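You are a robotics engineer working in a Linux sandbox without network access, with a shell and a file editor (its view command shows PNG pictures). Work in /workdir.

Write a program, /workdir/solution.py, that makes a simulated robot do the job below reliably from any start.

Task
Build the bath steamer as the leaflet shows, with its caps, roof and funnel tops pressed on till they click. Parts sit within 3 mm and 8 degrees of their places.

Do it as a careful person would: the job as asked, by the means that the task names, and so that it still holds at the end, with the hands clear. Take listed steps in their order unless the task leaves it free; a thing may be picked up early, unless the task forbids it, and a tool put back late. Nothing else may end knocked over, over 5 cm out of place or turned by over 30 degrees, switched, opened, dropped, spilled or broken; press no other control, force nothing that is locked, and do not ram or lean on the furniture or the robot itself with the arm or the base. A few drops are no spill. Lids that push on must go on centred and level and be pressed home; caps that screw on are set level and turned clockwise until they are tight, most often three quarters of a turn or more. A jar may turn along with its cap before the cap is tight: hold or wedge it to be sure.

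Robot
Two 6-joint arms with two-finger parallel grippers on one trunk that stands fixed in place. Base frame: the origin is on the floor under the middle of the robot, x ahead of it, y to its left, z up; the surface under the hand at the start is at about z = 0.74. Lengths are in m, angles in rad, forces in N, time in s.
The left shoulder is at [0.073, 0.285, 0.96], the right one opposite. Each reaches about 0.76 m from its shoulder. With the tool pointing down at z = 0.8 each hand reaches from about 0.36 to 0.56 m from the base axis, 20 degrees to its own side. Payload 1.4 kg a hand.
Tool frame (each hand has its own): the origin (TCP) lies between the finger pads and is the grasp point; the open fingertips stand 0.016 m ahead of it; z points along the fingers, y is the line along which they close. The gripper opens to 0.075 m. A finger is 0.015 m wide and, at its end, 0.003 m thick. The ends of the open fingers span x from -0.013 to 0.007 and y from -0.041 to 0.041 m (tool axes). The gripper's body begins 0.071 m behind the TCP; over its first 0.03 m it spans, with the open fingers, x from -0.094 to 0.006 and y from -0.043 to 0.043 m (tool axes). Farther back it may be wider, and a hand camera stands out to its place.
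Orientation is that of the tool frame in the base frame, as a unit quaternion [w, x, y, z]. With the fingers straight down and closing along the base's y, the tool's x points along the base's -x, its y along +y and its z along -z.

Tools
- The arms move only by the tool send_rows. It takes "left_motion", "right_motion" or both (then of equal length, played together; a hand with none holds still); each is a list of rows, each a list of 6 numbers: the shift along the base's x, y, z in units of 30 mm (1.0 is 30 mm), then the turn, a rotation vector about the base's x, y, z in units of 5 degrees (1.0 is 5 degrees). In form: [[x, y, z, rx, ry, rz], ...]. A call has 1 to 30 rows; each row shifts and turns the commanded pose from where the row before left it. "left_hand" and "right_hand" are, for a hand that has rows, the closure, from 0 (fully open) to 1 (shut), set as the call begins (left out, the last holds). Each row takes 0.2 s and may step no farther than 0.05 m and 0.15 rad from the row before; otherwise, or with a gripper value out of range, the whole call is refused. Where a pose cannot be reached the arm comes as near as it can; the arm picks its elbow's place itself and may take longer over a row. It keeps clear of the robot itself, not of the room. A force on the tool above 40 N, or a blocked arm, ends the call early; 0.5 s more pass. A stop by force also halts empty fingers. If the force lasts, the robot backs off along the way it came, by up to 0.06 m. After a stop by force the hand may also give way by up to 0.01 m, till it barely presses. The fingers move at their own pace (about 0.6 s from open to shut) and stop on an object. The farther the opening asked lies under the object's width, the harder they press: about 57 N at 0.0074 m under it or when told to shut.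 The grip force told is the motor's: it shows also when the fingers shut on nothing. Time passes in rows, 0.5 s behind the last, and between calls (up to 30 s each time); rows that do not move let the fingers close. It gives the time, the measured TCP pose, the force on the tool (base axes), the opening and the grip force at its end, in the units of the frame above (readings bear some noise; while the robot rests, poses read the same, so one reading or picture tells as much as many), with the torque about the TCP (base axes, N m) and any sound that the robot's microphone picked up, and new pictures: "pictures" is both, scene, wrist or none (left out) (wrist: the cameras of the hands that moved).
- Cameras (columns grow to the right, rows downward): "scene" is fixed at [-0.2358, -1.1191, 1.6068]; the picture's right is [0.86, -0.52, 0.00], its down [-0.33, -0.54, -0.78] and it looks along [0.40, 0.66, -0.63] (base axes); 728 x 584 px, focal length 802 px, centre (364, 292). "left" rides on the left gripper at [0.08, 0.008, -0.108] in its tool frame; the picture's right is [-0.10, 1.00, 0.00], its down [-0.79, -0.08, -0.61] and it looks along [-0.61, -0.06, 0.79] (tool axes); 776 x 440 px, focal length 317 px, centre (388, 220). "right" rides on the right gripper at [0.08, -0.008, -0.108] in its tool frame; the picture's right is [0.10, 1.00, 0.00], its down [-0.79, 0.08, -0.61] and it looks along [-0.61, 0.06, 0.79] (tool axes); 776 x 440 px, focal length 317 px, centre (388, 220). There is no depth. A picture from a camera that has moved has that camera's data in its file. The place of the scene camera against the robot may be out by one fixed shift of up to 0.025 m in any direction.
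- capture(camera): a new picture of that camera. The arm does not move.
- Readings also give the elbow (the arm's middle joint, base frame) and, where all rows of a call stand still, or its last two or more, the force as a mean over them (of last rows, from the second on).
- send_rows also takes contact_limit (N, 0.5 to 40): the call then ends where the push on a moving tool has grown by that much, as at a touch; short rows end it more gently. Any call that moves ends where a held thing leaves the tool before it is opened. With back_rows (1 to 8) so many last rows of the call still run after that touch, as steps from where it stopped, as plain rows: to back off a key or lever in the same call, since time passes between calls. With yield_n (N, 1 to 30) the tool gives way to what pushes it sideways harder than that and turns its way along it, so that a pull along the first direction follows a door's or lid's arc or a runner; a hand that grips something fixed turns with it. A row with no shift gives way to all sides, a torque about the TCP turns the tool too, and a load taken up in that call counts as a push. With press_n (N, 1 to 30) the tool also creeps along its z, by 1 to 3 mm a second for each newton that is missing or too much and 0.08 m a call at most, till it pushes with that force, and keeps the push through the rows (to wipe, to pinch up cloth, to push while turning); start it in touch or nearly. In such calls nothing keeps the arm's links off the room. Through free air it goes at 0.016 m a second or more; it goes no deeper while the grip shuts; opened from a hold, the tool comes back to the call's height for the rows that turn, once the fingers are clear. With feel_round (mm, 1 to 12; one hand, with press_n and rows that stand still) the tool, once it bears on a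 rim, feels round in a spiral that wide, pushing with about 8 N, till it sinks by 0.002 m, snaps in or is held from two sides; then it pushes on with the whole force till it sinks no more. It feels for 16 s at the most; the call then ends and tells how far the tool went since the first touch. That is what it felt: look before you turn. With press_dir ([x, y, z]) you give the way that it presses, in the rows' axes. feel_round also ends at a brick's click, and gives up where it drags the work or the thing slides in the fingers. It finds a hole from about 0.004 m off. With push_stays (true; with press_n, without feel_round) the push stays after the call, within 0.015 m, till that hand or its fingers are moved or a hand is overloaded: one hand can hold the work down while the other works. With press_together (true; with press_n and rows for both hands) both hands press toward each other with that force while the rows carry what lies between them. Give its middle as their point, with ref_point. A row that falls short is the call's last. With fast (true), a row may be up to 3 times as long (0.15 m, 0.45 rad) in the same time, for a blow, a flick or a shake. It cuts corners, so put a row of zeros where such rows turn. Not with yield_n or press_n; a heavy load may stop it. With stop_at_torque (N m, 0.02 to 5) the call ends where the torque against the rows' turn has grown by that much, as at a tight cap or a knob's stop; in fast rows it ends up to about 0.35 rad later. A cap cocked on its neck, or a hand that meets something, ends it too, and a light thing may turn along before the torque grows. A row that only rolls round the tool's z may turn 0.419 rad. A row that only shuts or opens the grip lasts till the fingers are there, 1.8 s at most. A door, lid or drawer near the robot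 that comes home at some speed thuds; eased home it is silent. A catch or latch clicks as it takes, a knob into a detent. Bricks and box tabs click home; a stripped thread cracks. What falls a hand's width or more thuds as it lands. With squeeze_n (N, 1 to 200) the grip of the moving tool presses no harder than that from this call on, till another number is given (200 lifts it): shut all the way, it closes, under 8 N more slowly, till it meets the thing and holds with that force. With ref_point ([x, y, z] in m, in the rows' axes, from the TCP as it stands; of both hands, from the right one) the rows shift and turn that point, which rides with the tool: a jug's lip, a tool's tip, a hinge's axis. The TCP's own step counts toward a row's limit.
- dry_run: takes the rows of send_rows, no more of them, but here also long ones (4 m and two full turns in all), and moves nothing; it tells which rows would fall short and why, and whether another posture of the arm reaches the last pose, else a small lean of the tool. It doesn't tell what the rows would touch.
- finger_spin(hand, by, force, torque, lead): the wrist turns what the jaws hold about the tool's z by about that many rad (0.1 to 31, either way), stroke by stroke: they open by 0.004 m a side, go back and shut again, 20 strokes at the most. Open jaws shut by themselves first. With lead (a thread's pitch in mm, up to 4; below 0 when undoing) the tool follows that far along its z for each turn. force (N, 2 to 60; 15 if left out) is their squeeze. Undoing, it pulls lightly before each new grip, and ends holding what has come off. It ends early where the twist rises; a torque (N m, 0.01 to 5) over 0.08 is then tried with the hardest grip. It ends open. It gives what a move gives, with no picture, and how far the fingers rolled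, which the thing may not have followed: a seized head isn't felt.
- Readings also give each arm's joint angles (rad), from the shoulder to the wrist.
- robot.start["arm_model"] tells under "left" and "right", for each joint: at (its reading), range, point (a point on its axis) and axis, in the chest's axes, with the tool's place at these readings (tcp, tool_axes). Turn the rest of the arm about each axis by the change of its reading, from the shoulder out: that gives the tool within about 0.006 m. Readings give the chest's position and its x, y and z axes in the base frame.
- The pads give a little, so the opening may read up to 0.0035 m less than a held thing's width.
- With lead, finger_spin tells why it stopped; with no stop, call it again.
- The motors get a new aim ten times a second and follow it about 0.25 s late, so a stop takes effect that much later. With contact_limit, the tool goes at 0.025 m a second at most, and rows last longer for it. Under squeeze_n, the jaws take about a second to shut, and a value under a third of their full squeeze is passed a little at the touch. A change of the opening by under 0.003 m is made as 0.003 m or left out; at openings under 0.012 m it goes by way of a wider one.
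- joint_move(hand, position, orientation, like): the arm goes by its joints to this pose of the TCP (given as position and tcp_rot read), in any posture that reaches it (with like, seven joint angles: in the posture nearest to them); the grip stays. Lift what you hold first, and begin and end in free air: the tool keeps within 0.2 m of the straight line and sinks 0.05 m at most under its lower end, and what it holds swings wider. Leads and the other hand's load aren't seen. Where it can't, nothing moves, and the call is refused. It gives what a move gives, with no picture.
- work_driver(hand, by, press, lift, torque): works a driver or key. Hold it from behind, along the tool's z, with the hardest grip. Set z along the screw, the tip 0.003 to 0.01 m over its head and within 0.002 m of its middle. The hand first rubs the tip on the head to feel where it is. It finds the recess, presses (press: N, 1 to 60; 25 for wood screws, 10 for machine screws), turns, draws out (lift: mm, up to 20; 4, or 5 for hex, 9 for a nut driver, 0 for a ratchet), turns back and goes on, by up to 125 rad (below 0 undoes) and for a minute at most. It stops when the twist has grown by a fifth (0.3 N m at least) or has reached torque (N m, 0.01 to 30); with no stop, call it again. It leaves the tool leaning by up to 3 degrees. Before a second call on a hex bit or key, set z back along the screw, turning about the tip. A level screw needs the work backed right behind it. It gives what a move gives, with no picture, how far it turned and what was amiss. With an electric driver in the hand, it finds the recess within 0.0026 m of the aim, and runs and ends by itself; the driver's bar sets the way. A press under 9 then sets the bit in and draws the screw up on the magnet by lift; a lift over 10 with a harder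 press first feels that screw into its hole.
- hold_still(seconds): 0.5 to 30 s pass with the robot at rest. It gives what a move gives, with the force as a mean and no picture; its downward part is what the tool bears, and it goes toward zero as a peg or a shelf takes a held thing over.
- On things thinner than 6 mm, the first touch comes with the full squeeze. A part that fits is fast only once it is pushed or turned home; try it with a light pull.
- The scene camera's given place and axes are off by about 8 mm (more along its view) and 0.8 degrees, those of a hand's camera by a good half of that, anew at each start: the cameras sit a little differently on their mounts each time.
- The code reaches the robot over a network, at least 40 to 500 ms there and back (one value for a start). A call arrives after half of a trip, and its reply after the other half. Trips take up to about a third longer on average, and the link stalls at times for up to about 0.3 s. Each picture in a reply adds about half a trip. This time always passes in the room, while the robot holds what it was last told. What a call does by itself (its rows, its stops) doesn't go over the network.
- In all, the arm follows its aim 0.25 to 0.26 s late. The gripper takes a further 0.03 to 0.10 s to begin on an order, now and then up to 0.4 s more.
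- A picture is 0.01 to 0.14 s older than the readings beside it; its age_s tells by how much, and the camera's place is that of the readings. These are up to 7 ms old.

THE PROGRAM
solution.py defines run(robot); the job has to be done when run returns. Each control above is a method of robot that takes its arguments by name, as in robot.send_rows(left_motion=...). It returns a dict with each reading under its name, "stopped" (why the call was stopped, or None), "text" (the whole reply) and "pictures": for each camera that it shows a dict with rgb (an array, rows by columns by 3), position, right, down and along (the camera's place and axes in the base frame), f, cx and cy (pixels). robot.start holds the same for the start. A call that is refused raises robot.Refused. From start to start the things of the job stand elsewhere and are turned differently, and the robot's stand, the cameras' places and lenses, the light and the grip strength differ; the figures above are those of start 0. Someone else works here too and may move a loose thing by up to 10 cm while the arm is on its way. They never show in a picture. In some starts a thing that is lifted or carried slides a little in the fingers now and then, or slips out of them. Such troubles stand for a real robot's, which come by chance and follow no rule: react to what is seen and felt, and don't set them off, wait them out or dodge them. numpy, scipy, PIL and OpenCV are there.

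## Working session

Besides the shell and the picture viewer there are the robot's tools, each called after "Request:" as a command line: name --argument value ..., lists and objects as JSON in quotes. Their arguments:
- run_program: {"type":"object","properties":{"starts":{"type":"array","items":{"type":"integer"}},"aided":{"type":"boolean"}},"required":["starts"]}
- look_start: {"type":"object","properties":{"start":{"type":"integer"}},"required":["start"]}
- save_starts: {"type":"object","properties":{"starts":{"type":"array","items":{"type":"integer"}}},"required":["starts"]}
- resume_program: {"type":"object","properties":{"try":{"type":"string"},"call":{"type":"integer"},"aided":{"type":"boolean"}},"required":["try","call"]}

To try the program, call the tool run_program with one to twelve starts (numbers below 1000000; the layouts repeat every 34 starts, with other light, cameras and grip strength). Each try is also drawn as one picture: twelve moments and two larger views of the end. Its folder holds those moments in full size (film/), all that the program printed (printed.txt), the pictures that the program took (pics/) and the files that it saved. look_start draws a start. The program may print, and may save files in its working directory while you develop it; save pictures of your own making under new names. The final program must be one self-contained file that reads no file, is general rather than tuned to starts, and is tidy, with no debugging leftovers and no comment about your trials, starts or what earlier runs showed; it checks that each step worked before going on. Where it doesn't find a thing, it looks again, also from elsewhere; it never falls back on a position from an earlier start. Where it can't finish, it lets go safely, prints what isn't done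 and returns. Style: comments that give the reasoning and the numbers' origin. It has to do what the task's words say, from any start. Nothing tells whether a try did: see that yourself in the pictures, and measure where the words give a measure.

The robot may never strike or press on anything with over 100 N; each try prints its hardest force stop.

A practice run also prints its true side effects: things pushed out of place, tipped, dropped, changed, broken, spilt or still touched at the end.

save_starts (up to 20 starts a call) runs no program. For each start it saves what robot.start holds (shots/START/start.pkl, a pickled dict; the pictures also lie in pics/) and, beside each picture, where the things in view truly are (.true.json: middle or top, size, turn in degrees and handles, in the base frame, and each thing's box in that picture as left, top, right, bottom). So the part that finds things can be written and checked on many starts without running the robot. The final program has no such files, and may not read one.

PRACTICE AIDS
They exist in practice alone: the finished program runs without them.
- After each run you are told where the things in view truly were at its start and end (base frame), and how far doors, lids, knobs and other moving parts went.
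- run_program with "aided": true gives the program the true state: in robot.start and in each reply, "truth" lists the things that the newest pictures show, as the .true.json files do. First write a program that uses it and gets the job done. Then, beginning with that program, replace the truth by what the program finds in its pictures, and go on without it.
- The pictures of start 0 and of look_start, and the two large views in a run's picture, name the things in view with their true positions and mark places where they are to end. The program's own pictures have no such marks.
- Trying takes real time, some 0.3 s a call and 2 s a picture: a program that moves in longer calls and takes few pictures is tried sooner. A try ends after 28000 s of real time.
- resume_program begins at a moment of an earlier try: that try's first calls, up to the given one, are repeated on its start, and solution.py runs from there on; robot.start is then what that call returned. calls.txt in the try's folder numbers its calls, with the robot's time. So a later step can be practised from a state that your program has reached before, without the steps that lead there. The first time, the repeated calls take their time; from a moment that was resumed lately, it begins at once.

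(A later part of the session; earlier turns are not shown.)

```bash
cd /workdir && cat src/a_geom.py src/b_models.py src/c_view.py
```

```text
import collections
import contextlib
import functools
import itertools

import cv2
import numpy as np
from scipy.spatial import ConvexHull
from scipy.spatial.transform import Rotation

MM = 1e-3
DEG = np.pi / 180
TABLE_Z = 0.74
UP = np.array([0.0, 0.0, 1.0])
inv = np.linalg.inv
norm = np.linalg.norm


# ---------------------------------------------------------------- poses (4 x 4)

def pose(position=(0, 0, 0), rotation=None):
    out = np.eye(4)
    out[:3, 3] = position
    if rotation is not None:
        out[:3, :3] = rotation
    return out


def rot(vector):
    return cv2.Rodrigues(np.array(vector, float))[0]


def rotvec(rotation):
    return Rotation.from_matrix(rotation[:3, :3]).as_rotvec()


def upright(x, y, yaw=0.0, z=TABLE_Z):
    return pose((x, y, z), rot(UP * yaw))


def yaw_of(frame):
    return np.arctan2(frame[1, 0], frame[0, 0])


def apply(frame, points):
    return np.asarray(points) @ frame[:3, :3].T + frame[:3, 3]


def nudged(frame, step):
    """The frame shifted by step[:3] and turned about its own origin by step[3:]."""
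    return pose(frame[:3, 3] + step[:3], rot(step[3:]) @ frame[:3, :3])


def gap(frame, origin):
    """The step that nudges origin onto frame."""
    return np.r_[frame[:3, 3] - origin[:3, 3], rotvec(frame[:3, :3] @ origin[:3, :3].T)]


def shifted(frame, vector):
    return pose(frame[:3, 3] + vector, frame[:3, :3])


def wrap(angle, period=2 * np.pi):
    return (angle + period / 2) % period - period / 2


# ---------------------------------------------------------------- shapes

TABLE, RED, BLUE, YELLOW, GREEN, WHITE, BLACK, ORANGE, TAN, GREY = range(10)


class Solid:
    """A convex piece of one colour, from its corners in mm. A thin 'hollow'
    solid stands for the dark mouth of a hole; a 'vague' one hides what lies
    behind it but is too rough a likeness to measure by."""

    def __init__(self, corners, colour, hollow=False, vague=False):
        self.corners = np.asarray(corners, float) * MM
        self.colour, self.hollow, self.vague = colour, hollow, vague
        hull = ConvexHull(self.corners)
        faces = hull.equations
        self.planes = faces[np.unique(faces.round(4), axis=0, return_index=True)[1]]
        edges = [(*np.delete(hull.simplices[i], k), i, j)
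                 for i, near in enumerate(hull.neighbors) for k, j in enumerate(near)
                 if j > i and faces[i, :3] @ faces[j, :3] < 0.99999]
        # Edges are cut into short pieces, so that those outside a picture can be left out.
        pieces = [(ends, faces[[i, j]]) for a, b, i, j in edges for ends in itertools.pairwise(
            np.linspace(*self.corners[[a, b]], 2 + int(norm(self.corners[a] - self.corners[b]) / (12 * MM))))]
        self.edges, self.sides = map(np.array, zip(*pieces))
        self.sharp = (self.sides[:, 0, :3] * self.sides[:, 1, :3]).sum(1) < np.cos(60 * DEG)
        self.centre = (self.corners.min(0) + self.corners.max(0)) / 2
        self.radius = norm(self.corners - self.centre, axis=1).max()


def lathe(profile, x=0.0, y=0.0, sides=28):
    """Corners of an upright round body from its (radius, height) profile."""
    turn = np.arange(sides) * 2 * np.pi / sides
    grow = 1 + (np.pi / sides) ** 2 / 3      # gives the polygon the circle's mean radius
    return np.array([(x + grow * r * np.cos(a), y + grow * r * np.sin(a), z)
                     for r, z in profile for a in turn])


def box(xs, ys, zs):
    return np.array(list(itertools.product(xs, ys, zs)), float)


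def rounded(corners, radius):
    """Corners of a body grown by a radius, which rounds its edges."""
    ball = box(*[(-1, 0, 1)] * 3)
    ball = ball[ball.any(1)]
    ball *= 1.03 * radius / norm(ball, axis=1)[:, None]
    return (np.asarray(corners, float)[:, None] + ball).reshape(-1, 3)


def cast(bodies, eye, rays):
    """First hit of each ray on (solids, pose) bodies: depth in ray lengths,
    running number of the solid (-1 for none), its colour and its normal."""
    depth = np.full(len(rays), np.inf)
    which = np.full(len(rays), -1)
    colour = np.full(len(rays), TABLE)
    normal = np.tile(UP, (len(rays), 1))
    lengths = (rays ** 2).sum(1)
    number = itertools.count()
    for solids, frame in bodies:
        start, ways = apply(inv(frame), eye), rays @ frame[:3, :3]
        for solid, index in zip(solids, number):
            to_centre = solid.centre - start
            near = np.flatnonzero(to_centre @ to_centre - (ways @ to_centre) ** 2 / lengths
                                  < solid.radius ** 2)
            if not len(near):
                continue
            slope = ways[near] @ solid.planes[:, :3].T + 1e-12
            reach = -(solid.planes[:, :3] @ start + solid.planes[:, 3]) / slope
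            entry = np.where(slope < 0, reach, -np.inf)
            first = entry.max(1)
            hit = (first < np.where(slope > 0, reach, np.inf).min(1)) & (0 < first) & (first < depth[near])
            near = near[hit]
            depth[near], which[near], colour[near] = first[hit], index, solid.colour
            normal[near] = 0 if solid.hollow else solid.planes[entry[hit].argmax(1), :3] @ frame[:3, :3].T
    return depth, which, colour, normal


# ---------------------------------------------------------------- the kit
# All sizes are in mm and were measured by fitting these shapes to close-up
# pictures. A part's origin is the middle of its foot (the wheel's, of its axle;
# the deck's, between its holes), and x points to the bow.

MAIN_DECK = 36.0
PINS, PIN_TOP = (-53.1, -3.1), 132.8                    # aft, fore
POST_X, POST_Y, POST_TOP = -151.2, 38.0, 52.9
SOCKETS, SOCKET_TOP = ((133.3, 0.0), (92.1, 23.0), (92.1, -23.0)), 45.1    # bow, port, starboard
AFT_STUD, FORE_STUD = (-63.1, 6.1, 26.9), (67.0, 7.9, 19.5)               # x, radius, top


def mouth(radius, z, colour, x=0.0, y=0.0):
    return Solid(lathe([(radius, z - 0.1), (radius, z + 0.1)], x, y), colour, hollow=True)


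def hull_shape():
    side = np.array([(-116.9, 48.6), (77.2, 48.6), (111.8, 41.7), (141.3, 26.0), (162.8, 5.4)])
    plan = np.r_[side, side * (1, -1)]
    solids = [Solid(rounded([(x, y, z) for x, y in plan for z in (32.0, MAIN_DECK - 1.2)], 1.2), TAN),
              Solid([(x, y, 30.8) for x, y in plan] + [(0.93 * x - 4, 0.85 * y, 0) for x, y in plan],
                    BLUE, vague=True)]
    for s in (-1, 1):
        solids.append(Solid(rounded(box((-161.8, -115.1), (s * 28.4, s * 47.7), (20.2, 28.3)), 2), BLUE))
        for k in (-1, 1):      # the two prongs of a post, with a slot of 7 mm between
            solids.append(Solid([(POST_X + k * r * np.cos(a), s * POST_Y + r * np.sin(a), z)
                                 for r, z in ((7.9, 30.3), (7.9, POST_TOP - 1), (6.9, POST_TOP))
                                 for a in np.linspace(-1, 1, 11) * np.arccos(3.5 / r)], BLUE))
    for x in PINS:
        solids.append(Solid(lathe([(3.9, MAIN_DECK), (3.9, PIN_TOP - 2), (2.4, PIN_TOP)], x), WHITE))
    for x, y in SOCKETS:
        solids += [Solid(lathe([(13.7, MAIN_DECK), (13.7, SOCKET_TOP)], x, y), TAN),
                   mouth(10.6, SOCKET_TOP, TAN, x, y)]
    return solids


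def wheel_shape():
    solids = [Solid(box((3, 27.5), (-20, 20), (-1, 1)) @ rot((0, (k + 0.5) * np.pi / 4, 0)), RED)
              for k in range(8)]
    for radius, start, end, colour in ((18.9, 20, 22.1, RED), (4.3, 22.1, 28.9, YELLOW), (2.8, 28.9, 44.8, YELLOW)):
        solids += [Solid(lathe([(radius, s * start), (radius, s * end)])[:, [0, 2, 1]], colour) for s in (-1, 1)]
    return solids


def slab_shape(ends, half_width, height, hole, colour, studs=()):
    return ([Solid(box(ends, (-half_width, half_width), (0, height)), colour)]
            + [mouth(hole, z, colour, x) for x in (-25, 25) for z in (0, height)]
            + [Solid(lathe([(r, height), (r, top - 1.5), (r - 1.5, top)], x), colour) for x, r, top in studs])


def ring_shape(colour):
    return [Solid(lathe([(12.3, 0), (12.3, 15.3), (11.8, 15.8)]), colour),
            mouth(4.9, 15.8, colour), mouth(4.9, 0, colour)]


def figure_shape(coat, hat):
    head = [(8.4 * np.cos(a), 35.5 + 8.4 * np.sin(a)) for a in np.linspace(-1, 0.7, 6)]
    return [Solid(lathe([(8.7, 0), (9.7, 1), (9.7, 23.4), (6.4, 29.8)]), coat), Solid(lathe(head), TAN),
            Solid(lathe([(7.4, 40.2), (9.4, 44.4), (9.4, 45.4), (5.6, 46.4)]), hat)]


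SHAPES = {
    "hull": hull_shape(),
    "deck": slab_shape((-82.9, 89.9), 28.9, 8.6, 4.6, GREEN, (AFT_STUD, FORE_STUD)),
    "saloon": slab_shape((-80, 80), 26, 29.4, 4.4, WHITE),
    "wheel": wheel_shape(),
    "roof": [Solid(lathe([(20.9, 0), (20.9, 8.8), (12.5, 12.4), (3.1, 14)]), RED), mouth(14.5, 0, RED)],
    "wheelhouse": [Solid(lathe([(18, 0), (18, 27.7)]), YELLOW),
                   Solid(lathe([(13.9, 27.7), (13.9, 32.8), (12.4, 34.3)]), YELLOW), mouth(8.7, 0, YELLOW)],
    "mast": [Solid(lathe([(8.8, 0), (9.8, 1), (9.8, 24.1), (3.2, 29.5)]), WHITE),
             Solid(lathe([(3.2, 29.5), (3.2, 94.8), (1.7, 96.3)]), WHITE),
             Solid([(x, y, z) for x, z in ((-3.2, 73.3), (-3.2, 92.9), (-32.6, 83.1)) for y in (-0.5, 0.5)], RED)],
    "sailor": figure_shape(GREEN, YELLOW),
    "captain": figure_shape(BLACK, WHITE),
    "lifebuoy": [Solid(lathe([(11 + 4.7 * np.cos(a), 4.8 + 4.8 * np.sin(a))
                              for a in np.linspace(-1.57, 1.57, 7)]), ORANGE)],
    "red ring": ring_shape(RED),
    "blue ring": ring_shape(BLUE),
    "white ring": ring_shape(WHITE),
    "funnel top": [Solid(lathe([(12.3, 0), (12.3, 13.2)]), BLACK), Solid(lathe([(14.4, 13.2), (14.4, 15.8)]), BLACK)],
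    "cap": [Solid(lathe([(11.3, 0), (11.3, 9.6), (9.4, 11.5)]), YELLOW), mouth(8.5, 0, YELLOW)],
}
ROUND = set(SHAPES) - {"hull", "deck", "saloon", "wheel", "mast"}


# ---------------------------------------------------------------- the robot

SIDES = {"left": 1, "right": -1}
OPEN = 0.0755
# The hand cameras on their mounts as the robot's description gives them.
MOUNTS = {side: pose((0.0798, s * 0.0078, -0.1077), Rotation.from_matrix(
    [[-s * 0.0972, -0.7871, -0.6091], [0.9953, -s * 0.077, -s * 0.0594], [0, -0.612, 0.7909]]).as_matrix())
    for side, s in SIDES.items()}
# The fingers as their own camera sees them: (tool x, outward from the pad, tool z).
KNUCKLE = [(8, 0.3, -14), (-23.7, 0.3, -4.7), (6.2, 7.1, -12.6), (-27, 5, -14)]
TIP = KNUCKLE + [(4.8, 0, 15.6), (-6.2, 0, 15.5), (5.6, 2.5, 15.2), (-7, 1.6, 15), (5, 0, 11), (5, 3, 11)]
ROOTS = {1: KNUCKLE + [(12, 2.5, -70), (-70.9, 3.6, -56.9), (-61, 18, -66), (6.9, 22, -50.4), (2.8, 25.6, -67.4)],
         -1: KNUCKLE + [(12, 1.7, -66), (-70.9, 3.6, -56.9), (-61, 18, -66), (5.4, 25.2, -61.6), (7, 23.7, -54.6)]}
SLIDES = {1: box((-20, 15), (-42, 24), (-90, -66)), -1: box((-40, 10), (0, 22), (-90, -68.5))}
FINGERS = {(side, s * k): [Solid(np.array(corners) * (1, s * k, 1), GREY, vague=vague) for corners, vague in (
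    (TIP, False), (ROOTS[k], False), (SLIDES[k], True), (box((-96, -50), (2, 20), (-76, -64)), True))]
    for side, s in SIDES.items() for k in (1, -1)}
# Plate, wrist, camera and its stalk, from scene pictures.
PALMS = {side: [Solid(corners, GREY, vague=True) for corners in (
    box((-94, 6), (-45, 45), (-104, -72)), lathe([(31, -104), (31, -215)], -44, sides=12),
    apply(mount, box((-14, 14), (-14, 14), (-24, 0)) * MM) / MM, box((-20, 80), (-12, 12), (-132, -114)))]
    for side, mount in MOUNTS.items()}
# The shelf that carries the arms, from hand pictures. It can hide the table's near edge.
SHELF = [Solid(box((-100, 178), (-410, 410), (815, 856)), GREY, vague=True)]

# Links and joint ranges of robot.start["arm_model"]. The elbow is straight at 0.24 rad
# and is kept away from that, where the arm loses a direction and friction reads as
# a great force. The wrist is kept 0.1 rad from its stop, as its true angle is only estimated.
UPPER_ARM, FOREARM, WRIST_LINK, TOOL_LINK = 0.264, (-0.06, 0.0, 0.245), 0.074, (0.044, 0.0, 0.1663)
LOWEST = np.array([-2.58, -1.536, 0.5, -1.47, 0.035, -2.059])
HIGHEST = np.array([3.02, 2.059, 3.054, 1.47, 3.107, 2.059])


def hand_bodies(side, opening, tool=np.eye(4)):
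    return ([(FINGERS[side, k], tool @ pose((0, k * opening / 2, 0))) for k in (1, -1)]
            + [(PALMS[side], tool)])


def shoulder(side):
    return np.array([0.06, 0.3 * SIDES[side], 0.96])


def chain(side, joints):
    """The tool's pose, and the place and axis of each joint."""
    s = -SIDES[side]
    links = (shoulder(side), (0.02, 0, 0), (0, 0, UPPER_ARM), FOREARM, (0, 0, WRIST_LINK), (0, 0, 0))
    axes = np.array([(0, 0, s), (0, 1, 0), (0, 1, 0), (0, 1, 0), (s, 0, 0), (0, 0, s)], float)
    frame, places = np.eye(4), np.zeros((6, 3))
    for i, angle in enumerate(joints - (0, 0, 0, 0, np.pi / 2, 0)):
        frame = frame @ pose(links[i], rot(axes[i] * angle))
        places[i], axes[i] = frame[:3, 3], frame[:3, :3] @ axes[i]
    return frame @ pose(TOOL_LINK), places, axes


def joints_for(side, tools):
    """Joint angles for one tool pose or many. Beyond reach the elbow comes out
    straight, which is outside its allowed range."""
    s = -SIDES[side]
    x, y, z = np.moveaxis(tools[..., :3, 3] - tools[..., :3, :3] @ TOOL_LINK - shoulder(side), -1, 0)
    swing = np.arctan2(y, x)
    cos, sin = np.cos(swing)[..., None], np.sin(swing)[..., None]
    ahead = cos * tools[..., 0, :3] + sin * tools[..., 1, :3]
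    aside = cos * tools[..., 1, :3] - sin * tools[..., 0, :3]
    pitch = np.arctan2(ahead[..., 2], tools[..., 2, 2]) % (2 * np.pi)
    out, up = np.hypot(x, y) - 0.02 - WRIST_LINK * np.sin(pitch), z - WRIST_LINK * np.cos(pitch)
    fore = norm(FOREARM)
    bend = np.arccos(np.clip((out ** 2 + up ** 2 - UPPER_ARM ** 2 - fore ** 2) / (2 * UPPER_ARM * fore), -1, 1))
    lean = np.arctan2(out, up) - np.arctan2(fore * np.sin(bend), UPPER_ARM + fore * np.cos(bend))
    elbow = bend - np.arctan2(FOREARM[0], FOREARM[2])
    return np.stack([s * swing, lean, elbow, pitch - lean - elbow, np.arccos(np.clip(s * aside[..., 2], -1, 1)),
                     s * np.arctan2(aside[..., 0], aside[..., 1])], -1)


def hand_pose(position, heading, tilt):
    """Fingers down, closing level, and then tilted forward toward the heading."""
    return pose(position, rot(UP * heading) @ rot((0, np.pi - tilt, 0)))


# ---------------------------------------------------------------- pictures

# Colours as log(R/G), log(B/G) and log brightness, each less the table's, which
# takes out exposure and cast. Per colour, measured on the parts: the mean, the
# direction (degrees) in which light and shade spread its tint, and the spread
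# along that direction, across it and in brightness.
PAINTS = np.array([
    (0.00, 0.00, -0.05, -70, 0.035, 0.014, 0.25),      # TABLE
    (0.64, -0.08, -0.52, -5, 0.130, 0.060, 0.30),      # RED
    (-0.17, 0.33, -0.40, -52, 0.090, 0.035, 0.28),     # BLUE
    (0.16, -0.60, -0.15, -83, 0.130, 0.035, 0.25),     # YELLOW
    (-0.29, -0.31, -0.32, 42, 0.080, 0.040, 0.25),     # GREEN
    (0.07, 0.02, 0.12, -70, 0.045, 0.018, 0.20),       # WHITE
    (0.08, -0.03, -0.85, -70, 0.045, 0.025, 0.17),     # BLACK
    (0.42, -0.36, -0.22, -62, 0.100, 0.035, 0.25),     # ORANGE
    (0.17, -0.14, 0.03, -55, 0.040, 0.018, 0.20),      # TAN
    (0.09, -0.02, -0.60, -70, 0.045, 0.020, 0.20)])    # GREY
GAMMA = 2.2
# The table as a grid of 1 cm cells.
CELL, CORNER, GRID = 0.01, np.array([-0.2, -1.0]), (130, 180)
CELLS = box(*(CORNER[i] + CELL * np.arange(GRID[i]) for i in (0, 1)), [TABLE_Z])


def cell_of(points):
    return tuple(((points[..., :2] - CORNER) / CELL).round().astype(int).clip(0, np.subtract(GRID, 1)).T)


def tints(rgb):
    red, green, blue = np.moveaxis(np.log(rgb + 10), -1, 0)
    return np.stack([red - green, blue - green, (red + green + blue) / 3], -1)


class View:
    """One picture with the pose of its camera (x right, y down, z along)."""

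    def __init__(self, picture, frame):
        self.frame, self.f = frame, picture["f"]
        self.centre = np.array([picture["cx"], picture["cy"]]) - 0.5
        # A lens blurs in linear light, so only there does an edge stay in its place.
        self.light = cv2.GaussianBlur((picture["rgb"].astype(np.float32) / 255) ** GAMMA, (0, 0), 0.8)
        self.rgb = 255 * self.light ** (1 / GAMMA)
        self.size = np.array(self.rgb.shape[1::-1])
        self.table = self.table_tint()
        self.colours = self.odds(self.rgb)
        self.tabletop = np.ones(GRID, np.uint8)

    def rays(self, pixels):
        flat = (np.reshape(pixels, (-1, 2)) - self.centre) / self.f
        return np.c_[flat, np.ones(len(flat))] @ self.frame[:3, :3].T

    def local(self, points):
        return (points - self.frame[:3, 3]) @ self.frame[:3, :3]

    def project(self, points):
        local = self.local(points)
        return local[..., :2] / np.maximum(local[..., 2:], 5 * MM) * self.f + self.centre

    def ground(self, pixels, z=TABLE_Z):
        rays, eye = self.rays(pixels), self.frame[:3, 3]
        return eye + rays * ((z - eye[2]) / np.minimum(rays[:, 2], -1e-3))[:, None]

    def shows(self, pixels, margin=0):
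        return ((pixels >= margin) & (pixels <= self.size - 1 - margin)).all(-1)

    def table_tint(self):
        """The commonest tint on the table's plane, greener ones counting for more."""
        pixels = box(range(0, self.size[0], 4), range(0, self.size[1], 4), [0])[:, :2].astype(int)
        spots = self.ground(pixels)
        tint = tints(self.rgb[pixels[:, 1], pixels[:, 0]])
        pink = tint[:, 0] + 0.35 * tint[:, 1]
        weight = np.exp(-pink / 0.035) * (pink > -0.17) * np.exp(2 * tint[:, 2])
        weight *= 0.01 + ((abs(spots[:, 0] - 0.5) < 0.3) & (abs(spots[:, 1] + 0.15) < 0.6))
        counts, reds, blues = np.histogram2d(*tint[:, :2].T, 80, [(-0.4, 0.4), (-0.5, 0.3)], weights=weight)
        i, j = np.unravel_index(cv2.GaussianBlur(counts, (0, 0), 1.5).argmax(), counts.shape)
        return np.median(tint[np.hypot(tint[:, 0] - reds[i] - 0.005, tint[:, 1] - blues[j] - 0.005) < 0.04], 0)

    def odds(self, rgb):
        """For each RGB value the probability of each colour."""
        tint = (tints(rgb) - self.table)[..., None, :] - PAINTS[:, :3].astype(np.float32)
        cos, sin = np.cos(PAINTS[:, 3] * DEG), np.sin(PAINTS[:, 3] * DEG)
        far = (((tint[..., 0] * cos + tint[..., 1] * sin) / PAINTS[:, 4]) ** 2
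               + ((tint[..., 1] * cos - tint[..., 0] * sin) / PAINTS[:, 5]) ** 2
               + (tint[..., 2] / PAINTS[:, 6]) ** 2)
        like = (1 + far / 6) ** -4 / PAINTS[:, 4:].prod(1) ** 0.5
        like /= like.sum(-1, keepdims=True)
        like[..., BLACK] = like[..., GREY] = like[..., BLACK] + like[..., GREY]    # too alike to tell
        return like.astype(np.float32)

    def outline(self, bodies, others, spacing=3.0):
        """Points on the edges of the bodies that this camera should see."""
        eye = self.frame[:3, 3]
        found, number = [], itertools.count()
        for solids, frame in bodies:
            start = apply(inv(frame), eye)
            for solid, index in zip(solids, number):
                facing = solid.sides[..., :3] @ start + solid.sides[..., 3] > 0
                ends = apply(frame, solid.edges[(facing[:, 0] != facing[:, 1]) | (facing.all(1) & solid.sharp)])
                ends = ends[(self.local(ends)[..., 2] > 0.015).all(1) & self.shows(self.project(ends)).any(1)]
                if solid.vague or not len(ends):
                    continue
                seen = self.project(ends)
                way = seen[:, 1] - seen[:, 0]
                length = norm(way, axis=1) + 1e-9
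                run = np.cumsum(length)
                marks = np.arange(spacing / 2, run[-1], max(spacing, run[-1] / 400))
                on = np.searchsorted(run, marks)
                share = ((run[on] - marks) / length[on])[:, None]
                across = way[on, ::-1] * (1, -1) / length[on, None]
                inside = self.project(apply(frame, solid.corners.mean(0)))
                across *= np.sign(((seen[on, 0] - inside) * across).sum(1) + 1e-9)[:, None]
                found.append(np.c_[ends[on, 0] * share + ends[on, 1] * (1 - share), across, np.full(len(on), index)])
        found = np.concatenate(found) if found else np.zeros((0, 6))
        found = found[self.shows(self.project(found[:, :3]), 4)]
        points, across, index = found[:, :3], found[:, 3:5], found[:, 5]
        probes = self.project(points) + across * np.array([-2.0, -0.7, 0.7, 2.5])[:, None, None]
        depth, which, colour, normal = (a.reshape(4, len(points), *a.shape[1:]) for a in
                                        cast(list(bodies) + list(others), eye, self.rays(probes)))
        # Beyond the table there are walls and the leaflet, all of them pale.
        colour[(colour == TABLE) & (self.tabletop[cell_of(self.ground(probes[3]))] == 0)] = WHITE
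        bare = (which[1] == index) & ((depth[2] > self.local(points)[:, 2] - 2 * MM) | (which[2] == index))
        # Where one colour meets itself, only shading shows the edge: tops are
        # brighter than walls, and walls brighter than holes.
        light = normal[..., 2] + normal.any(-1)
        same = colour[1] == colour[2]
        dark = np.isin(colour[1:3], (BLACK, GREY)).all(0)
        keep = (bare & ~dark & (colour[0] == colour[1]) & (colour[2] == colour[3])
                & (~same | ((abs(light[1] - light[2]) > 0.6) & (which[2] >= 0))))
        return points[keep], across[keep], colour[1, keep], colour[2, keep], np.sign(light[2] - light[1])[keep]

    def trace(self, outline, reach):
        """Where the picture shows each outline point's edge, and how surely (0 to 1)."""
        points, across, inner, outer, brighter = outline
        steps = np.arange(-reach - 3, reach + 3.1, 0.5)
        start = self.project(points)
        line = (start[:, None] + steps[:, None] * across[:, None]).astype(np.float32)
        aside = (across[:, None, ::-1] * (1, -1)).astype(np.float32)
        light = sum(cv2.remap(self.light, line + k * aside, None, cv2.INTER_CUBIC,
                              borderMode=cv2.BORDER_REPLICATE) for k in (-1, 0, 1)).clip(0.003) / 3
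        rgb = 255 * light ** (1 / GAMMA)
        rows = np.arange(len(points))
        odds = self.odds(rgb)
        odds[..., ORANGE] += odds[..., WHITE]      # the lifebuoy has white bands
        odds[..., WHITE] += 0.7 * odds[..., GREY]  # and white looks grey in deep shade
        own, other = odds[rows, :, inner], odds[rows, :, outer]
        same = (inner == outer)[:, None]
        change = (light[:, 2:] - light[:, :-2])[:, 4:-4]
        grey = change.mean(2)
        # Brightness counts little beside tint, as shadows change it too.
        contrast = np.where(same, (0.5 * grey * brighter[:, None]).clip(0),
                            np.hypot(norm(change - grey[..., None], axis=2), 0.5 * grey))
        before, peak, after = contrast[:, :-2], contrast[:, 1:-1], contrast[:, 2:]
        within = (own[:, :-12] + own[:, 2:-10]) / 2
        beyond = (other[:, 12:] + other[:, 10:-2]) / 2
        fits = np.where(same, 0.6 * beyond * within.clip(0.4), within * (0.75 * beyond + 0.25 * (1 - own[:, 12:])))
        # Glare and shade can change a colour past knowing, but the step across
        # the edge still goes the right way.
        tint = tints(rgb) * (1, 1, 0.35)
        step, due = tint[:, 11:-1] - tint[:, 1:-11], (PAINTS[outer] - PAINTS[inner])[:, None, :3] * (1, 1, 0.35)
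        agrees = (step * due).sum(2) / (norm(step, axis=2) * norm(due, axis=2) + 1e-3)
        fits = np.maximum(fits, 0.5 * agrees.clip(0) ** 2)
        levels = peak * (rgb.mean(2) / light.mean(2))[:, 6:-6] / GAMMA
        sure = np.sqrt(fits.clip(0)) * levels ** 2 / (levels ** 2 + 4) * ((peak >= before) & (peak > after))
        best = (sure * levels ** 0.25 * np.exp(-0.5 * (steps[6:-6] / reach) ** 2)).argmax(1)
        before, peak, after = before[rows, best], peak[rows, best], after[rows, best]
        offset = steps[6 + best] + 0.25 * ((after - before) / (2 * peak - before - after + 1e-9)).clip(-1, 1)
        return start + across * offset[:, None], sure[rows, best] * (sure[rows, best] > 0.15)

    def support(self, bodies, others):
        """The number of outline points that the picture bears out, less what chance gives."""
        outline = self.outline(bodies, others)
        if not len(outline[0]):
            return 0.0
        seen, sure = self.trace(outline, 2)
        return (sure * (norm(seen - self.project(outline[0]), axis=1) < 1.3) - 0.25).sum()

    def pennant(self, frame, others):
        """The turn about its pole that lays a mast's pennant on the picture's red;
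        0 unless that explains 25 pixels more than now, and twice as many."""
        yaws, cell = np.arange(0, 360, 4) * DEG, 2.0
        cloth = box(np.arange(-32, -5, cell), [0], np.arange(74, 93, cell)) * MM
        cloth = cloth[(cloth @ SHAPES["mast"][2].planes[:, :3].T + SHAPES["mast"][2].planes[:, 3]).max(1) < 0]
        frames = frame @ np.array([upright(0, 0, yaw, 0) for yaw in yaws])
        points, eye = np.array([apply(turned, cloth) for turned in frames]), self.frame[:3, 3]
        depth, _, behind, _ = cast(others + [(SHAPES["mast"][:2], frame)], eye, (points - eye).reshape(-1, 3))
        pixels, away = self.project(points), self.local(points)[..., 2].clip(0.02)
        telling = ((depth > 1) & (behind != RED)).reshape(len(yaws), -1) & self.shows(pixels)
        area = abs(((points - eye) * frames[:, None, :3, 1]).sum(2)) * (cell * MM * self.f) ** 2 / away ** 3
        red = cv2.remap(self.colours[..., RED], pixels.astype(np.float32), None, cv2.INTER_LINEAR)
        score = ((red - 0.35) * area * telling).sum(1) * (telling.mean(1) > 0.6)
        return yaws[score.argmax()] * (score.max() > max(2 * score[0], score[0] + 25, 12))

    def slide(self, outline, span):
        """The shift in pixels that best lays an outline on the picture's colours."""
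        points, across, inner, outer, _ = (a[outline[2] != outline[3]][::1 + len(a) // 300] for a in outline)
        steps = np.arange(-span, span + 1, 2)
        shifts = box(steps, steps, [0])[:, :2]
        score = -0.05 * (norm(shifts, axis=1) / span) ** 2
        odds = []
        for side, colour in ((-2.5, inner), (3, outer), (3, inner)):
            at = (self.project(points) + side * across + shifts[:, None]).round().astype(int).clip(0, self.size - 1)
            odds.append(self.colours[at[..., 1], at[..., 0], colour])
        score += (odds[0] * (odds[1] + 0.5 * (1 - odds[2]))).sum(1) / max(len(points), 1)
        return shifts[score.argmax()]

    def fit(self, bodies, frame, others, prior, span=0, reaches=(6, 3, 2)):
        """Move the bodies, given in a frame, until their edges lie on the picture's.

        prior is the information matrix of that frame as given; span is how many
        pixels off it may be. Gives the new frame, the share of the outline that
        was found, the information that the picture itself holds, and the number
        of edge points that it bears out, less what chance gives.
        """
        now = frame
        for reach in ([None] if span else []) + list(reaches):
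            outline = self.outline([(solids, now @ place) for solids, place in bodies], others)
            points, across = outline[:2]
            if len(points) < 8:
                return Fit(frame, 0.0, np.zeros((6, 6)), 0)
            if reach is None:
                seen, sure = self.project(points) + self.slide(outline, span), np.full(len(points), 2 / len(points))
            else:
                seen, sure = self.trace(outline, reach)
            own = apply(inv(now), points)
            for slack in (np.inf,) * 3 if reach is None else np.geomspace(reach, max(0.5, reach / 6), 5):
                points = apply(now, own)
                miss = ((seen - self.project(points)) * across).sum(1)
                local = self.local(points)
                pull = np.c_[across, -(across * local[:, :2]).sum(1) / local[:, 2]] * self.f / local[:, 2:]
                pull = pull @ self.frame[:3, :3].T
                slopes = np.c_[pull, np.cross(points - now[:3, 3], pull)]
                # Each point counts as good to 1 px only, since neighbours err alike.
                weight = sure / (1 + (miss / slack) ** 2)
                info = slopes.T * weight @ slopes
                now = nudged(now, np.linalg.solve(info + prior, slopes.T * weight @ miss - prior @ gap(now, frame)))
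        hits = sure / (1 + (miss / 1.3) ** 4)
        plain = outline[2] != outline[3]
        self.last = (self.project(points), seen, sure, miss, across, outline)  #DEV
        return Fit(now, hits[plain].sum() / max(plain.sum(), 8), info, (hits - 0.3).sum())


Fit = collections.namedtuple("Fit", "frame share info support")


def belief(shift, turn, axes=np.eye(3)):
    """Information matrix from spreads in mm and degrees along the given axes."""
    spread = np.r_[np.ones(3) * shift * MM, np.ones(3) * turn * DEG]
    axes = np.kron(np.eye(2), axes)
    return axes / spread ** 2 @ axes.T
```

```bash
cd /workdir && cat src/e_plan.py
```

```text
# ---------------------------------------------------------------- the leaflet's steps

# parent: what the part sits on; at: where, in mm; entry: how far above that it
# is just clear of its pin or socket; click: whether it is a push fit.
Seat = collections.namedtuple("Seat", "kind parent at entry click", defaults=(False,))
MIDSHIPS, UPPER_DECK, RING = sum(PINS) / 2, MAIN_DECK + 30 + 9, 16


def on_pin(kind, x, z, click=False):
    return Seat(kind, "hull", (x, 0, z), PIN_TOP - z, click)


STEPS = [
    Seat("wheel", "hull", (POST_X, 0, 40), 15.7),
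    *(Seat("cap", "hull", (POST_X, y, POST_TOP - 6), 6, True) for y in (POST_Y, -POST_Y)),
    on_pin("saloon", MIDSHIPS, MAIN_DECK),
    on_pin("deck", MIDSHIPS, MAIN_DECK + 30),
    *(on_pin(colour + " ring", x, UPPER_DECK + level * RING)
      for level, colours in enumerate((("red", "blue"), ("white", "white"), ("blue", "red")))
      for colour, x in zip(colours, PINS)),
    *(on_pin("funnel top", x, UPPER_DECK + 3 * RING, True) for x in PINS),
    Seat("wheelhouse", "deck", (FORE_STUD[0], 0, 8.6), FORE_STUD[2] - 8.6),
    Seat("roof", "wheelhouse", (0, 0, 27.7), 6.6, True),
    Seat("mast", "hull", (*SOCKETS[0], MAIN_DECK), SOCKET_TOP - MAIN_DECK),
    Seat("lifebuoy", "deck", (AFT_STUD[0], 0, 8.6), AFT_STUD[2] - 8.6),
    Seat("sailor", "hull", (*SOCKETS[1], MAIN_DECK), SOCKET_TOP - MAIN_DECK),
    Seat("captain", "hull", (*SOCKETS[2], MAIN_DECK), SOCKET_TOP - MAIN_DECK)]


# ---------------------------------------------------------------- ways to hold things

Grip = collections.namedtuple("Grip", "frame width cost")       # frame: the tool's, in the part's
HEEL = np.array([4.8, 0.0, 15.6]) * MM      # the fingertips' corner that is lowest when they tilt forward
TILTS = np.array([0, 8, 15, 22, 28, 34, 40, 45, 50, 54, 58, 63, -8, -16, -26, -36, -42]) * DEG
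# Round parts: diameter, height of the fingertips over the foot, and how unwelcome
# that hold is. The tips stay 2 mm over the table and 3 mm over a socket's rim.
WAISTS = {"roof": [(41.8, 2, 0)], "wheelhouse": [(36, 8, 0), (36, 16, 0.5)], "lifebuoy": [(31.4, 1.5, 0)],
          "funnel top": [(28.8, 6, 0)], "cap": [(22.6, 2, 0), (22.6, 4.5, 1)],
          "mast": [(19.6, 13, 0), (19.6, 17, 0.3), (6.4, 35, 1)],
          **{kind: [(19.4, 12, 0), (19.4, 17, 0.5), (18.8, 33, 2)] for kind in ("sailor", "captain")},
          **{colour + " ring": [(24.6, 3, 0), (24.6, 8, 1)] for colour in ("red", "blue", "white")}}


def pinch(point, heading, tilt):
    """The tool with its lowest corner at a point's height and the upright line
    through that point well within the pads, whose tips are 11 mm wide."""
    tool = hand_pose(point, heading, tilt)
    back = 5.5 * MM * np.clip(1 - tilt / (60 * DEG), 0, 1) * np.array([np.cos(heading), np.sin(heading), 0])
    return shifted(tool, UP * 11 * MM * max(-np.sin(tilt), 0) - back - tool[:3, :3] @ HEEL)


def turns(count, axis=UP):
    return np.array([pose(rotation=rot(np.multiply(axis, 2 * np.pi * k / count))) for k in range(count)])


@functools.lru_cache(None)
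def grips(kind):
    if kind == "wheel":     # by its side discs with the tips 2 mm clear of the hub, or else across the paddles
        return [Grip(hand_pose((-0.7 * MM, 0, 22 * MM), 0, 0), 44.2 * MM, 0)] + [
            Grip(pinch((0, -8 * MM * np.sin(tilt), -14 * MM), np.pi / 2, tilt), 51.6 * MM, 1.5) for tilt in TILTS]
    if kind in ("saloon", "deck"):      # the saloon high up, or the pins would meet the palm
        width, height = (52, 17) if kind == "saloon" else (57.8, 2)
        return [Grip(pinch(np.array([x, 0, height]) * MM, heading, tilt), width * MM, (x / 45) ** 2)
                for x in (0, -25, 25, -50, 50, -70, 70) for tilt in TILTS
                for heading in ((0,) if kind == "saloon" else (0, np.pi))]
    every = [Grip(pinch(UP * height * MM, heading, tilt), width * MM, cost) for width, height, cost in WAISTS[kind]
             for tilt in TILTS for heading in np.arange(0, 360 if kind == "mast" else 1, 15) * DEG]
    return [grip for grip in every if way_out(kind, grip.frame, grip.width) is not None]


def way_out(kind, tool, width):
    """The step along the slot that opened fingers need, while they rise from a grip, to get past
    the mast's pennant; None if no step will do. All is in the part's frame."""
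    if kind != "mast":
        return np.zeros(3)
    aloft = cloud(kind)[cloud(kind)[:, 2] > 70 * MM]
    heights = np.arange(0, 0.09, 6 * MM)[:, None, None]
    for step in np.outer((0, -0.025, 0.025), np.cross(tool[:3, 1], UP)):
        swept = (aloft - UP * heights - step * np.minimum(heights / HOVER, 1)).reshape(-1, 3)
        if all(distance(hand_bodies(side, opening, tool), points) > min(opening / 2 - 3.5 * MM, 4 * MM)
               for side in SIDES for opening, points in ((width, aloft), (width + LOOSE, swept), (width + WIDE, swept))):
            return step
    return None


@functools.lru_cache(None)
def likenesses(kind):
    """The turns that leave a part looking the same."""
    if kind == "wheel":
        return (turns(2)[:, None] @ turns(60, (0, 1, 0))).reshape(-1, 4, 4)
    return turns(36 if kind in ROUND else 2 if kind == "saloon" else 1)


def alike(kind, frame, near):
    """The frame, turned in the ways that don't matter for this kind to be nearest to another."""
    def spun(start, axis):
        twist = Rotation.from_matrix((inv(start) @ near)[:3, :3]).as_quat()
        return start @ pose(rotation=rot(np.eye(3)[axis] * 2 * np.arctan2(twist[axis], twist[3])))

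    if kind in ROUND:
        return spun(frame, 2)
    frames = [spun(f, 1) for f in frame @ turns(2)] if kind == "wheel" else frame @ likenesses(kind)
    return min(frames, key=lambda f: norm(gap(f, near)[3:]))


@functools.lru_cache(None)
def cloud(kind):
    """Points 3 to 4 mm apart on a part's edges and upper faces."""
    solids = [solid for solid in SHAPES[kind] if not solid.hollow]
    points = [np.linspace(*ends, 4) for solid in solids for ends in solid.edges]
    for solid in solids:
        low, high = solid.corners.min(0), solid.corners.max(0)
        top = box(*(np.arange(low[i], high[i], 4 * MM) for i in (0, 1)), [high[2]])
        points.append(top[(top @ solid.planes[:, :3].T + solid.planes[:, 3]).max(1) < 1e-5])
    points = np.concatenate(points)
    return points[np.unique((points / (2 * MM)).round(), axis=0, return_index=True)[1]]


@functools.lru_cache(None)
def hindrance(kind):
    """The points of a part that a hand must miss. It comes from above, so it can't get
    under the pennant; and the mast, which is easily pushed awry, gets 3 mm more."""
    if kind != "mast":
        return cloud(kind)
    return np.r_[cloud(kind), box(range(-36, 7, 3), (-3, 3), range(10, 101, 5)) * MM,
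                 lathe([(6.2, z) for z in range(30, 101, 5)], sides=8) * MM]


def distance(bodies, points, far=0.03):
    """How near the bodies come to the points; below 0 if they overlap."""
    for solids, frame in bodies:
        local = apply(inv(frame), points)
        for solid in solids:
            near = local[np.einsum("ij,ij->i", *2 * [local - solid.centre]) < (solid.radius + max(far, 0)) ** 2]
            far = (near @ solid.planes[:, :3].T + solid.planes[:, 3]).max(1).min(initial=far)
    return far


# ---------------------------------------------------------------- planning

def polar(side, swing, radius, twist=0.0, tilt=0.0, z=0.97):
    """A tool pose by its bearing and distance from the shoulder; angles in degrees."""
    x, y = shoulder(side)[:2] + radius * np.array([np.cos(swing * DEG), np.sin(swing * DEG)])
    return hand_pose((x, y, z), (swing + twist) * DEG, tilt * DEG)


# An idle arm waits drawn in; the left one can't swing out, as a wall is there.
PARKED = {"left": polar("left", 0, 0.15), "right": polar("right", -60, 0.19)}
Plan = collections.namedtuple("Plan", "cost side grip pick place")
NO_PLAN = Plan(np.inf, *[None] * 4)
WIDE, LOOSE = 14 * MM, 5 * MM       # how much wider than a part the fingers take it, and let it go
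HOVER = 45 * MM                     # how far the hand comes straight down and goes straight up


class Room:
    """What a hand has to keep clear of; things in 'gone' are left out."""

    def __init__(self, world, gone=()):
        self.world = world
        clouds = {thing: apply(thing.frame, hindrance(thing.kind)) for thing in world.known()}
        self.points = np.concatenate([np.zeros((0, 3))] + [clouds[thing] for thing in clouds if thing not in gone])
        table = world.tabletop(clouds.values())
        # Where no table was seen, there is the wall on the left and, ahead, the
        # leaflet, which leans back by 23 degrees and is 0.28 m high.
        x, y = CELLS[:, :2].T.reshape(2, *GRID)
        beyond = (table == 0) & (x > 0.53)
        self.heights = TABLE_Z + np.minimum(CELL * np.cumsum(beyond, 0) / np.tan(23 * DEG), 0.29) * beyond
        self.heights[y > y[table > 0].max(initial=0.42)] = 2.0
        table[cell_of(self.points)] = 0
        for thing in world.things:      # one that has gone astray may be anywhere within 10 cm
            if thing.frame is None and thing.last is not None:
                points, away = apply(thing.last, cloud(thing.kind)), np.ones(GRID, np.uint8)
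                away[cell_of(points)] = 0
                near = CELL * cv2.distanceTransform(away, cv2.DIST_L2, 5) < 0.11
                self.heights[near] = self.heights[near].clip(TABLE_Z + np.ptp(points[:, 2]) + 0.04)
                table[near] = 0
        self.free = CELL * cv2.distanceTransform(table, cv2.DIST_L2, 5)     # to the nearest thing or edge

    def clearance(self, side, tool, opening, load=()):
        """How far the hand and its load are from other things; -1 if they meet the room or the robot."""
        read, places, axes = chain(side, self.world.joints(side, tool))
        # The fifth joint's motor juts out ahead of the wrist.
        motor = apply(tool @ inv(read), places[4] + 0.07 * SIDES[side] * axes[4]) + box(*[(-0.03, 0.03)] * 3)
        bodies = hand_bodies(side, min(opening, 0.075), tool)
        corners = np.concatenate([apply(frame, s.corners) for solids, frame in bodies for s in solids] + [motor])
        floor = self.heights[cell_of(corners)] + np.where(norm(corners - tool[:3, 3], axis=1) > 0.05, 2 * MM, -3 * MM)
        # The robot keeps the hands out of a box round its shelf, going by its readings.
        x, y, z = apply(read @ inv(tool), corners).T
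        idle = PARKED["left" if side == "right" else "right"] @ pose((-0.03, 0, 0))
        by_idle = (abs(apply(inv(idle), corners)[:, :2]) < (0.14, 0.08)).all(1) & (z > idle[2, 3] - 0.04)
        by_shelf = np.max([x - 0.168, abs(y) - 0.47, z - 0.862], 0).min()
        if by_shelf < 0 or ((corners[:, 2] < floor) | by_idle).any():
            return -1.0
        bodies += [(solids, tool @ place) for solids, place in load]
        near = self.points[(abs(self.points - tool[:3, 3]) < 0.2).all(1)]
        return distance(bodies, near, min(MM + 0.4 * by_shelf, 0.03))

    def strains(self, side, tools, rise):
        """The cost of each tool pose to the arm, there and that much higher; infinite out of reach."""
        higher = tools.copy()
        higher[..., 2, 3] += rise
        room = self.world.leeway(side, np.array([tools, higher])).min(0)
        tilt = np.arctan2(-tools[..., 2, 0], -tools[..., 2, 2]) / DEG
        # The more the hand tilts, the flatter its camera looks and the less it tells of depth.
        cost = 5 * (0.3 - room).clip(0) + ((tilt - 5) / 30) ** 2
        # And if the camera is over the robot's shelf, that hides what the fingers go for.
        sight = (tools @ np.r_[0.75 * MOUNTS[side][:3, 3], 1])[..., 0]
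        cost += 1.5 * ((0.195 - sight) / 0.02).clip(0, 1) * (abs(tools[..., 1, 3]) < 0.47)
        return np.where((room > 0.01) & (abs(tools[..., 2, 1]) < 0.12) & (abs(tilt) < 66), cost, np.inf)

    def spare(self, kind, frame):
        """How much bare table there would be round a part."""
        return self.free[cell_of(apply(frame, cloud(kind)[::1 + len(cloud(kind)) // 300]))].min()

    def spots(self, kind, rest):
        """Poses in which a part can be set down with room round it."""
        level = kind in ROUND and abs(rest[2, 2]) > 0.9
        places = box(np.arange(0.26, 0.62, 0.05), np.arange(-0.65, 0.36, 0.05), [0])[:, :2]
        places = sorted(places, key=lambda p: -min(self.free[cell_of(p)], 0.1) + 0.05 * abs(p[0] - 0.4))
        frames = [upright(*place, yaw) @ rest for place in places
                  for yaw in np.arange(0, 1 if level else 180 if kind in ("saloon", "wheel") else 360, 30) * DEG]
        return [frame for frame in frames if self.spare(kind, frame) > 0.025]


def crowding(clear):
    """The cost of a hand's coming that near to other things."""
    return (max(8 * MM - clear, 0) / (4 * MM)) ** 2 if clear > 0.5 * MM else np.inf


class Stances:
    """The tool poses that hold a part in one pose, by arm, grip and likeness.
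    Nearness to other things is slow to find, so it is added to a pose's cost
    only when that pose is the cheapest so far."""

    def __init__(self, room, kind, frame, holds, extra=WIDE, rise=0.0, sides=tuple(SIDES)):
        self.room, self.holds, self.extra, self.frame = room, holds, extra, frame
        self.tools = (frame @ likenesses(kind))[None] @ np.array([grip.frame for grip in holds])[:, None]
        self.costs = np.array([room.strains(side, self.tools, max(rise, HOVER)) for side in SIDES])
        self.costs += np.array([grip.cost for grip in holds])[:, None] / 2
        self.costs[[side not in sides for side in SIDES]] = np.inf
        for side, tool in room.world.failed:
            again = (norm(self.tools[..., :3, 3] - tool[:3, 3], axis=-1) < 0.03) & (
                norm(self.tools[..., :3, :3] - tool[:3, :3], axis=(-2, -1)) < 0.4)
            self.costs[list(SIDES).index(side)] += 3 * again
        self.least, self.checked = self.costs.min(2), set()

    def best(self, key):
        return self.tools[key[1], self.costs[key].argmin()]

    def sure(self, key):
        """Whether the cheapest pose for this arm and grip has its full cost; if not, it gets it."""
        index = (*key, self.costs[key].argmin())
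        if index in self.checked:
            return True
        self.checked.add(index)
        clear = self.room.clearance(list(SIDES)[key[0]], self.best(key), self.holds[key[1]].width + self.extra)
        self.costs[index] += crowding(clear)
        self.least[key] = self.costs[key].min()
        return False


def cheapest(first, middles, last=None):
    """The best way to carry a part from first to one of the middles, counting
    the way on from there to last. Without first, it only takes hold of the middle."""
    if not middles:
        return NO_PLAN
    least = np.array([middle.least for middle in middles])
    while True:
        legs = [least + end.least for end in (first, last) if end] or [least]
        totals = sum(leg.min((1, 2)) for leg in legs)
        n = totals.argmin()
        if totals[n] == np.inf:
            return NO_PLAN
        keys = [np.unravel_index(leg[n].argmin(), leg.shape[1:]) for leg in legs]
        if (all(end.sure(key) for end, key in zip((first, last), keys) if end)
                and all(middles[n].sure(key) for key in keys)):
            side, grip = keys[0]
            return Plan(totals[n], list(SIDES)[side], middles[n].holds[grip],
                        (first or middles[n]).best(keys[0]), middles[n].best(keys[0]))
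        least[n] = middles[n].least


def parent_of(world, seat):
    return world.things[KIT.index(seat.parent)]


def seat_pose(world, seat):
    return parent_of(world, seat).frame @ pose(np.array(seat.at) * MM)


def seat_stances(room, seat):
    return Stances(room, seat.kind, seat_pose(room.world, seat), grips(seat.kind), LOOSE, (seat.entry + 12) * MM)


def berth_of(seat):
    """A seat's pose in the hull's frame."""
    below = [berth_of(other) for other in STEPS if other.kind == seat.parent]
    return (below[0] if below else np.eye(4)) @ pose(np.array(seat.at) * MM)


@functools.lru_cache(None)
def openings(seat):
    """Tool poses in the hull's frame that fill a seat past all that is built by then, and their costs."""
    berth = berth_of(seat)
    built = np.concatenate([cloud("hull")] + [apply(berth_of(other), hindrance(other.kind))
                                              for other in STEPS[:STEPS.index(seat)]])
    built = built[built[:, 2] > berth[2, 3] + 10 * MM]
    ways = [(tool, grip.cost / 2 + crowding(distance(hand_bodies("right", grip.width + LOOSE, tool), built)))
            for grip in grips(seat.kind) for tool in berth @ likenesses(seat.kind) @ grip.frame]
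    return tuple(map(np.array, zip(*(way for way in ways if way[1] < 4))))


def hardship(room, hull, seat):
    """How hard a seat will be to reach with the hull in this pose."""
    tools, costs = openings(seat)
    strains = [room.strains(side, hull @ tools, max((seat.entry + 12) * MM, HOVER)) for side in SIDES]
    return (strains + costs - costs.min()).min(initial=12)


def carrying(world, thing, seat):
    """The best next move with a loose part, and whether that puts it in its seat.
    Otherwise it is set down where either arm gets a better hold of it, or stood up."""
    room, kind, holds = Room(world, [thing]), thing.kind, grips(thing.kind)
    first, last = Stances(room, kind, thing.frame, holds), seat_stances(room, seat)
    direct = cheapest(first, [last])
    if direct.cost < 3.5:
        return direct, True
    for rest in rests(kind):
        stops = [Stances(room, kind, frame, holds) for frame in room.spots(kind, rest)]
        relay = cheapest(first, stops, last)
        if relay.cost < np.inf or direct.cost < np.inf or thing.frame[2, 2] > 0.9 or not stops:
            break
        if rest[2, 2] > 0.9:       # a part on its head is first laid on its side
            last = min(stops, key=lambda stop: -room.spare(kind, stop.frame))
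    return (direct, True) if direct.cost < relay.cost + 1.5 else (relay._replace(cost=relay.cost + 1.5), False)


def handles(world, thing):
    """Holds for sliding a thing over the table. The steamer is gripped by an empty
    socket or by its wheel; on a loose part the fingertips just press, 40 mm apart."""
    tilts, headings = TILTS[:11], np.arange(0, 360, 15) * DEG
    if thing is world.hull:
        taken = [other.seat.at[:2] for other in world.steamer() if other.seat]
        holds = [Grip(pinch(np.array([*socket, MAIN_DECK + 2]) * MM, heading, tilt), 27.4 * MM, 1)
                 for socket in SOCKETS if socket not in taken for heading in headings for tilt in tilts]
        if STEPS[0].at[:2] in taken:
            wheel = grips("wheel")[0]
            holds += [wheel._replace(frame=pose(np.array(STEPS[0].at) * MM) @ turn @ wheel.frame)
                      for turn in likenesses("wheel")]
        return holds
    top = {"saloon": 29.4, "deck": 8.6}.get(thing.kind, cloud(thing.kind)[:, 2].max() / MM) + 4
    along = {"saloon": (0, -50, 50), "deck": (0, -25, 25)}.get(thing.kind, (0,))
    return [Grip(pinch(np.array([x, 0, top]) * MM, heading, tilt), (40 * MM if len(along) > 1 else 16 * MM) - WIDE, 0)
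            for x in along for heading in headings for tilt in tilts]


def sliding(world, thing, trouble):
    """The best way to slide a thing over free table so as to lessen trouble(room, its pose)."""
    group = world.steamer() if thing is world.hull else [thing]
    room, holds, start = Room(world, group), handles(world, thing), thing.frame
    first, moves = Stances(Room(world), "hull", start, holds), []
    for x, y, turn in box(np.arange(-0.15, 0.04, 0.03), np.arange(-0.09, 0.1, 0.03), np.arange(-28, 29, 14) * DEG):
        step = np.array([x, y, 0, 0, 0, turn])
        spare = [min(room.spare(part.kind, nudged(start, step * share) @ inv(start) @ part.frame)
                     for part in group if part.kind in (thing.kind, "wheel")) for share in np.linspace(0, 1, 9)]
        if min(spare) >= np.clip(spare[0], CELL, 2 * CELL):
            effort = 8 * np.hypot(x, y) + abs(turn) + 50 * max(0.04 - spare[-1], 0)
            moves.append((trouble(room, nudged(start, step)) + effort, nudged(start, step)))
    best = NO_PLAN
    for cost, end in sorted(moves, key=lambda move: move[0]):
        if cost < best.cost:
            plan = cheapest(first, [Stances(room, "hull", end, holds)])
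            best = min(best, plan._replace(cost=cost + 0.3 * plan.cost), key=lambda plan: plan.cost)
    return best


def towing(world, seats):
    """How to slide the steamer nearer, if one of the next seats is hard to reach and that helps."""
    def trouble(room, hull):
        return sum(max(hardship(room, hull, seat) - 1.5, 0) for seat in seats if "ring" not in seat.kind)

    room, hull = Room(world), world.hull.frame
    if max(hardship(room, hull, seat) for seat in seats[:4]) < 4:
        return NO_PLAN
    plan = sliding(world, world.hull, trouble)
    log("TOW", seats[0].kind, float(trouble(room, hull)), float(plan.cost), tilts_of(plan))  #DEV
    return plan if plan.cost < trouble(room, hull) - 1 else NO_PLAN


def fetching(world, thing):
    """How to drag a part that no grip reaches to where one does."""
    return sliding(world, thing, lambda room, frame: Stances(room, thing.kind, frame, grips(thing.kind)).least.min())


def clearing(world, wanted, stances_in):
    """A loose part that keeps the hand from the wanted one or from its seat, and how to set it aside.
    stances_in(room) gives the blocked Stances."""
    place = stances_in(Room(world)).frame[:3, 3]
    near = {thing: norm(thing.frame[:3, 3] - place) for thing in world.known(wanted) if thing not in world.steamer()}
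    for thing in sorted(near, key=near.get):
        if near[thing] < 0.22 and cheapest(None, [stances_in(Room(world, [wanted, thing]))]).cost < np.inf:
            room, holds = Room(world, [thing]), grips(thing.kind)
            spots = [frame for frame in room.spots(thing.kind, rests(thing.kind)[0]) if norm(frame[:3, 3] - place) > 0.2]
            plan = cheapest(Stances(room, thing.kind, thing.frame, holds),
                            [Stances(room, thing.kind, frame, holds) for frame in spots])
            if plan.cost < np.inf:
                return thing, plan
    return None, NO_PLAN
```

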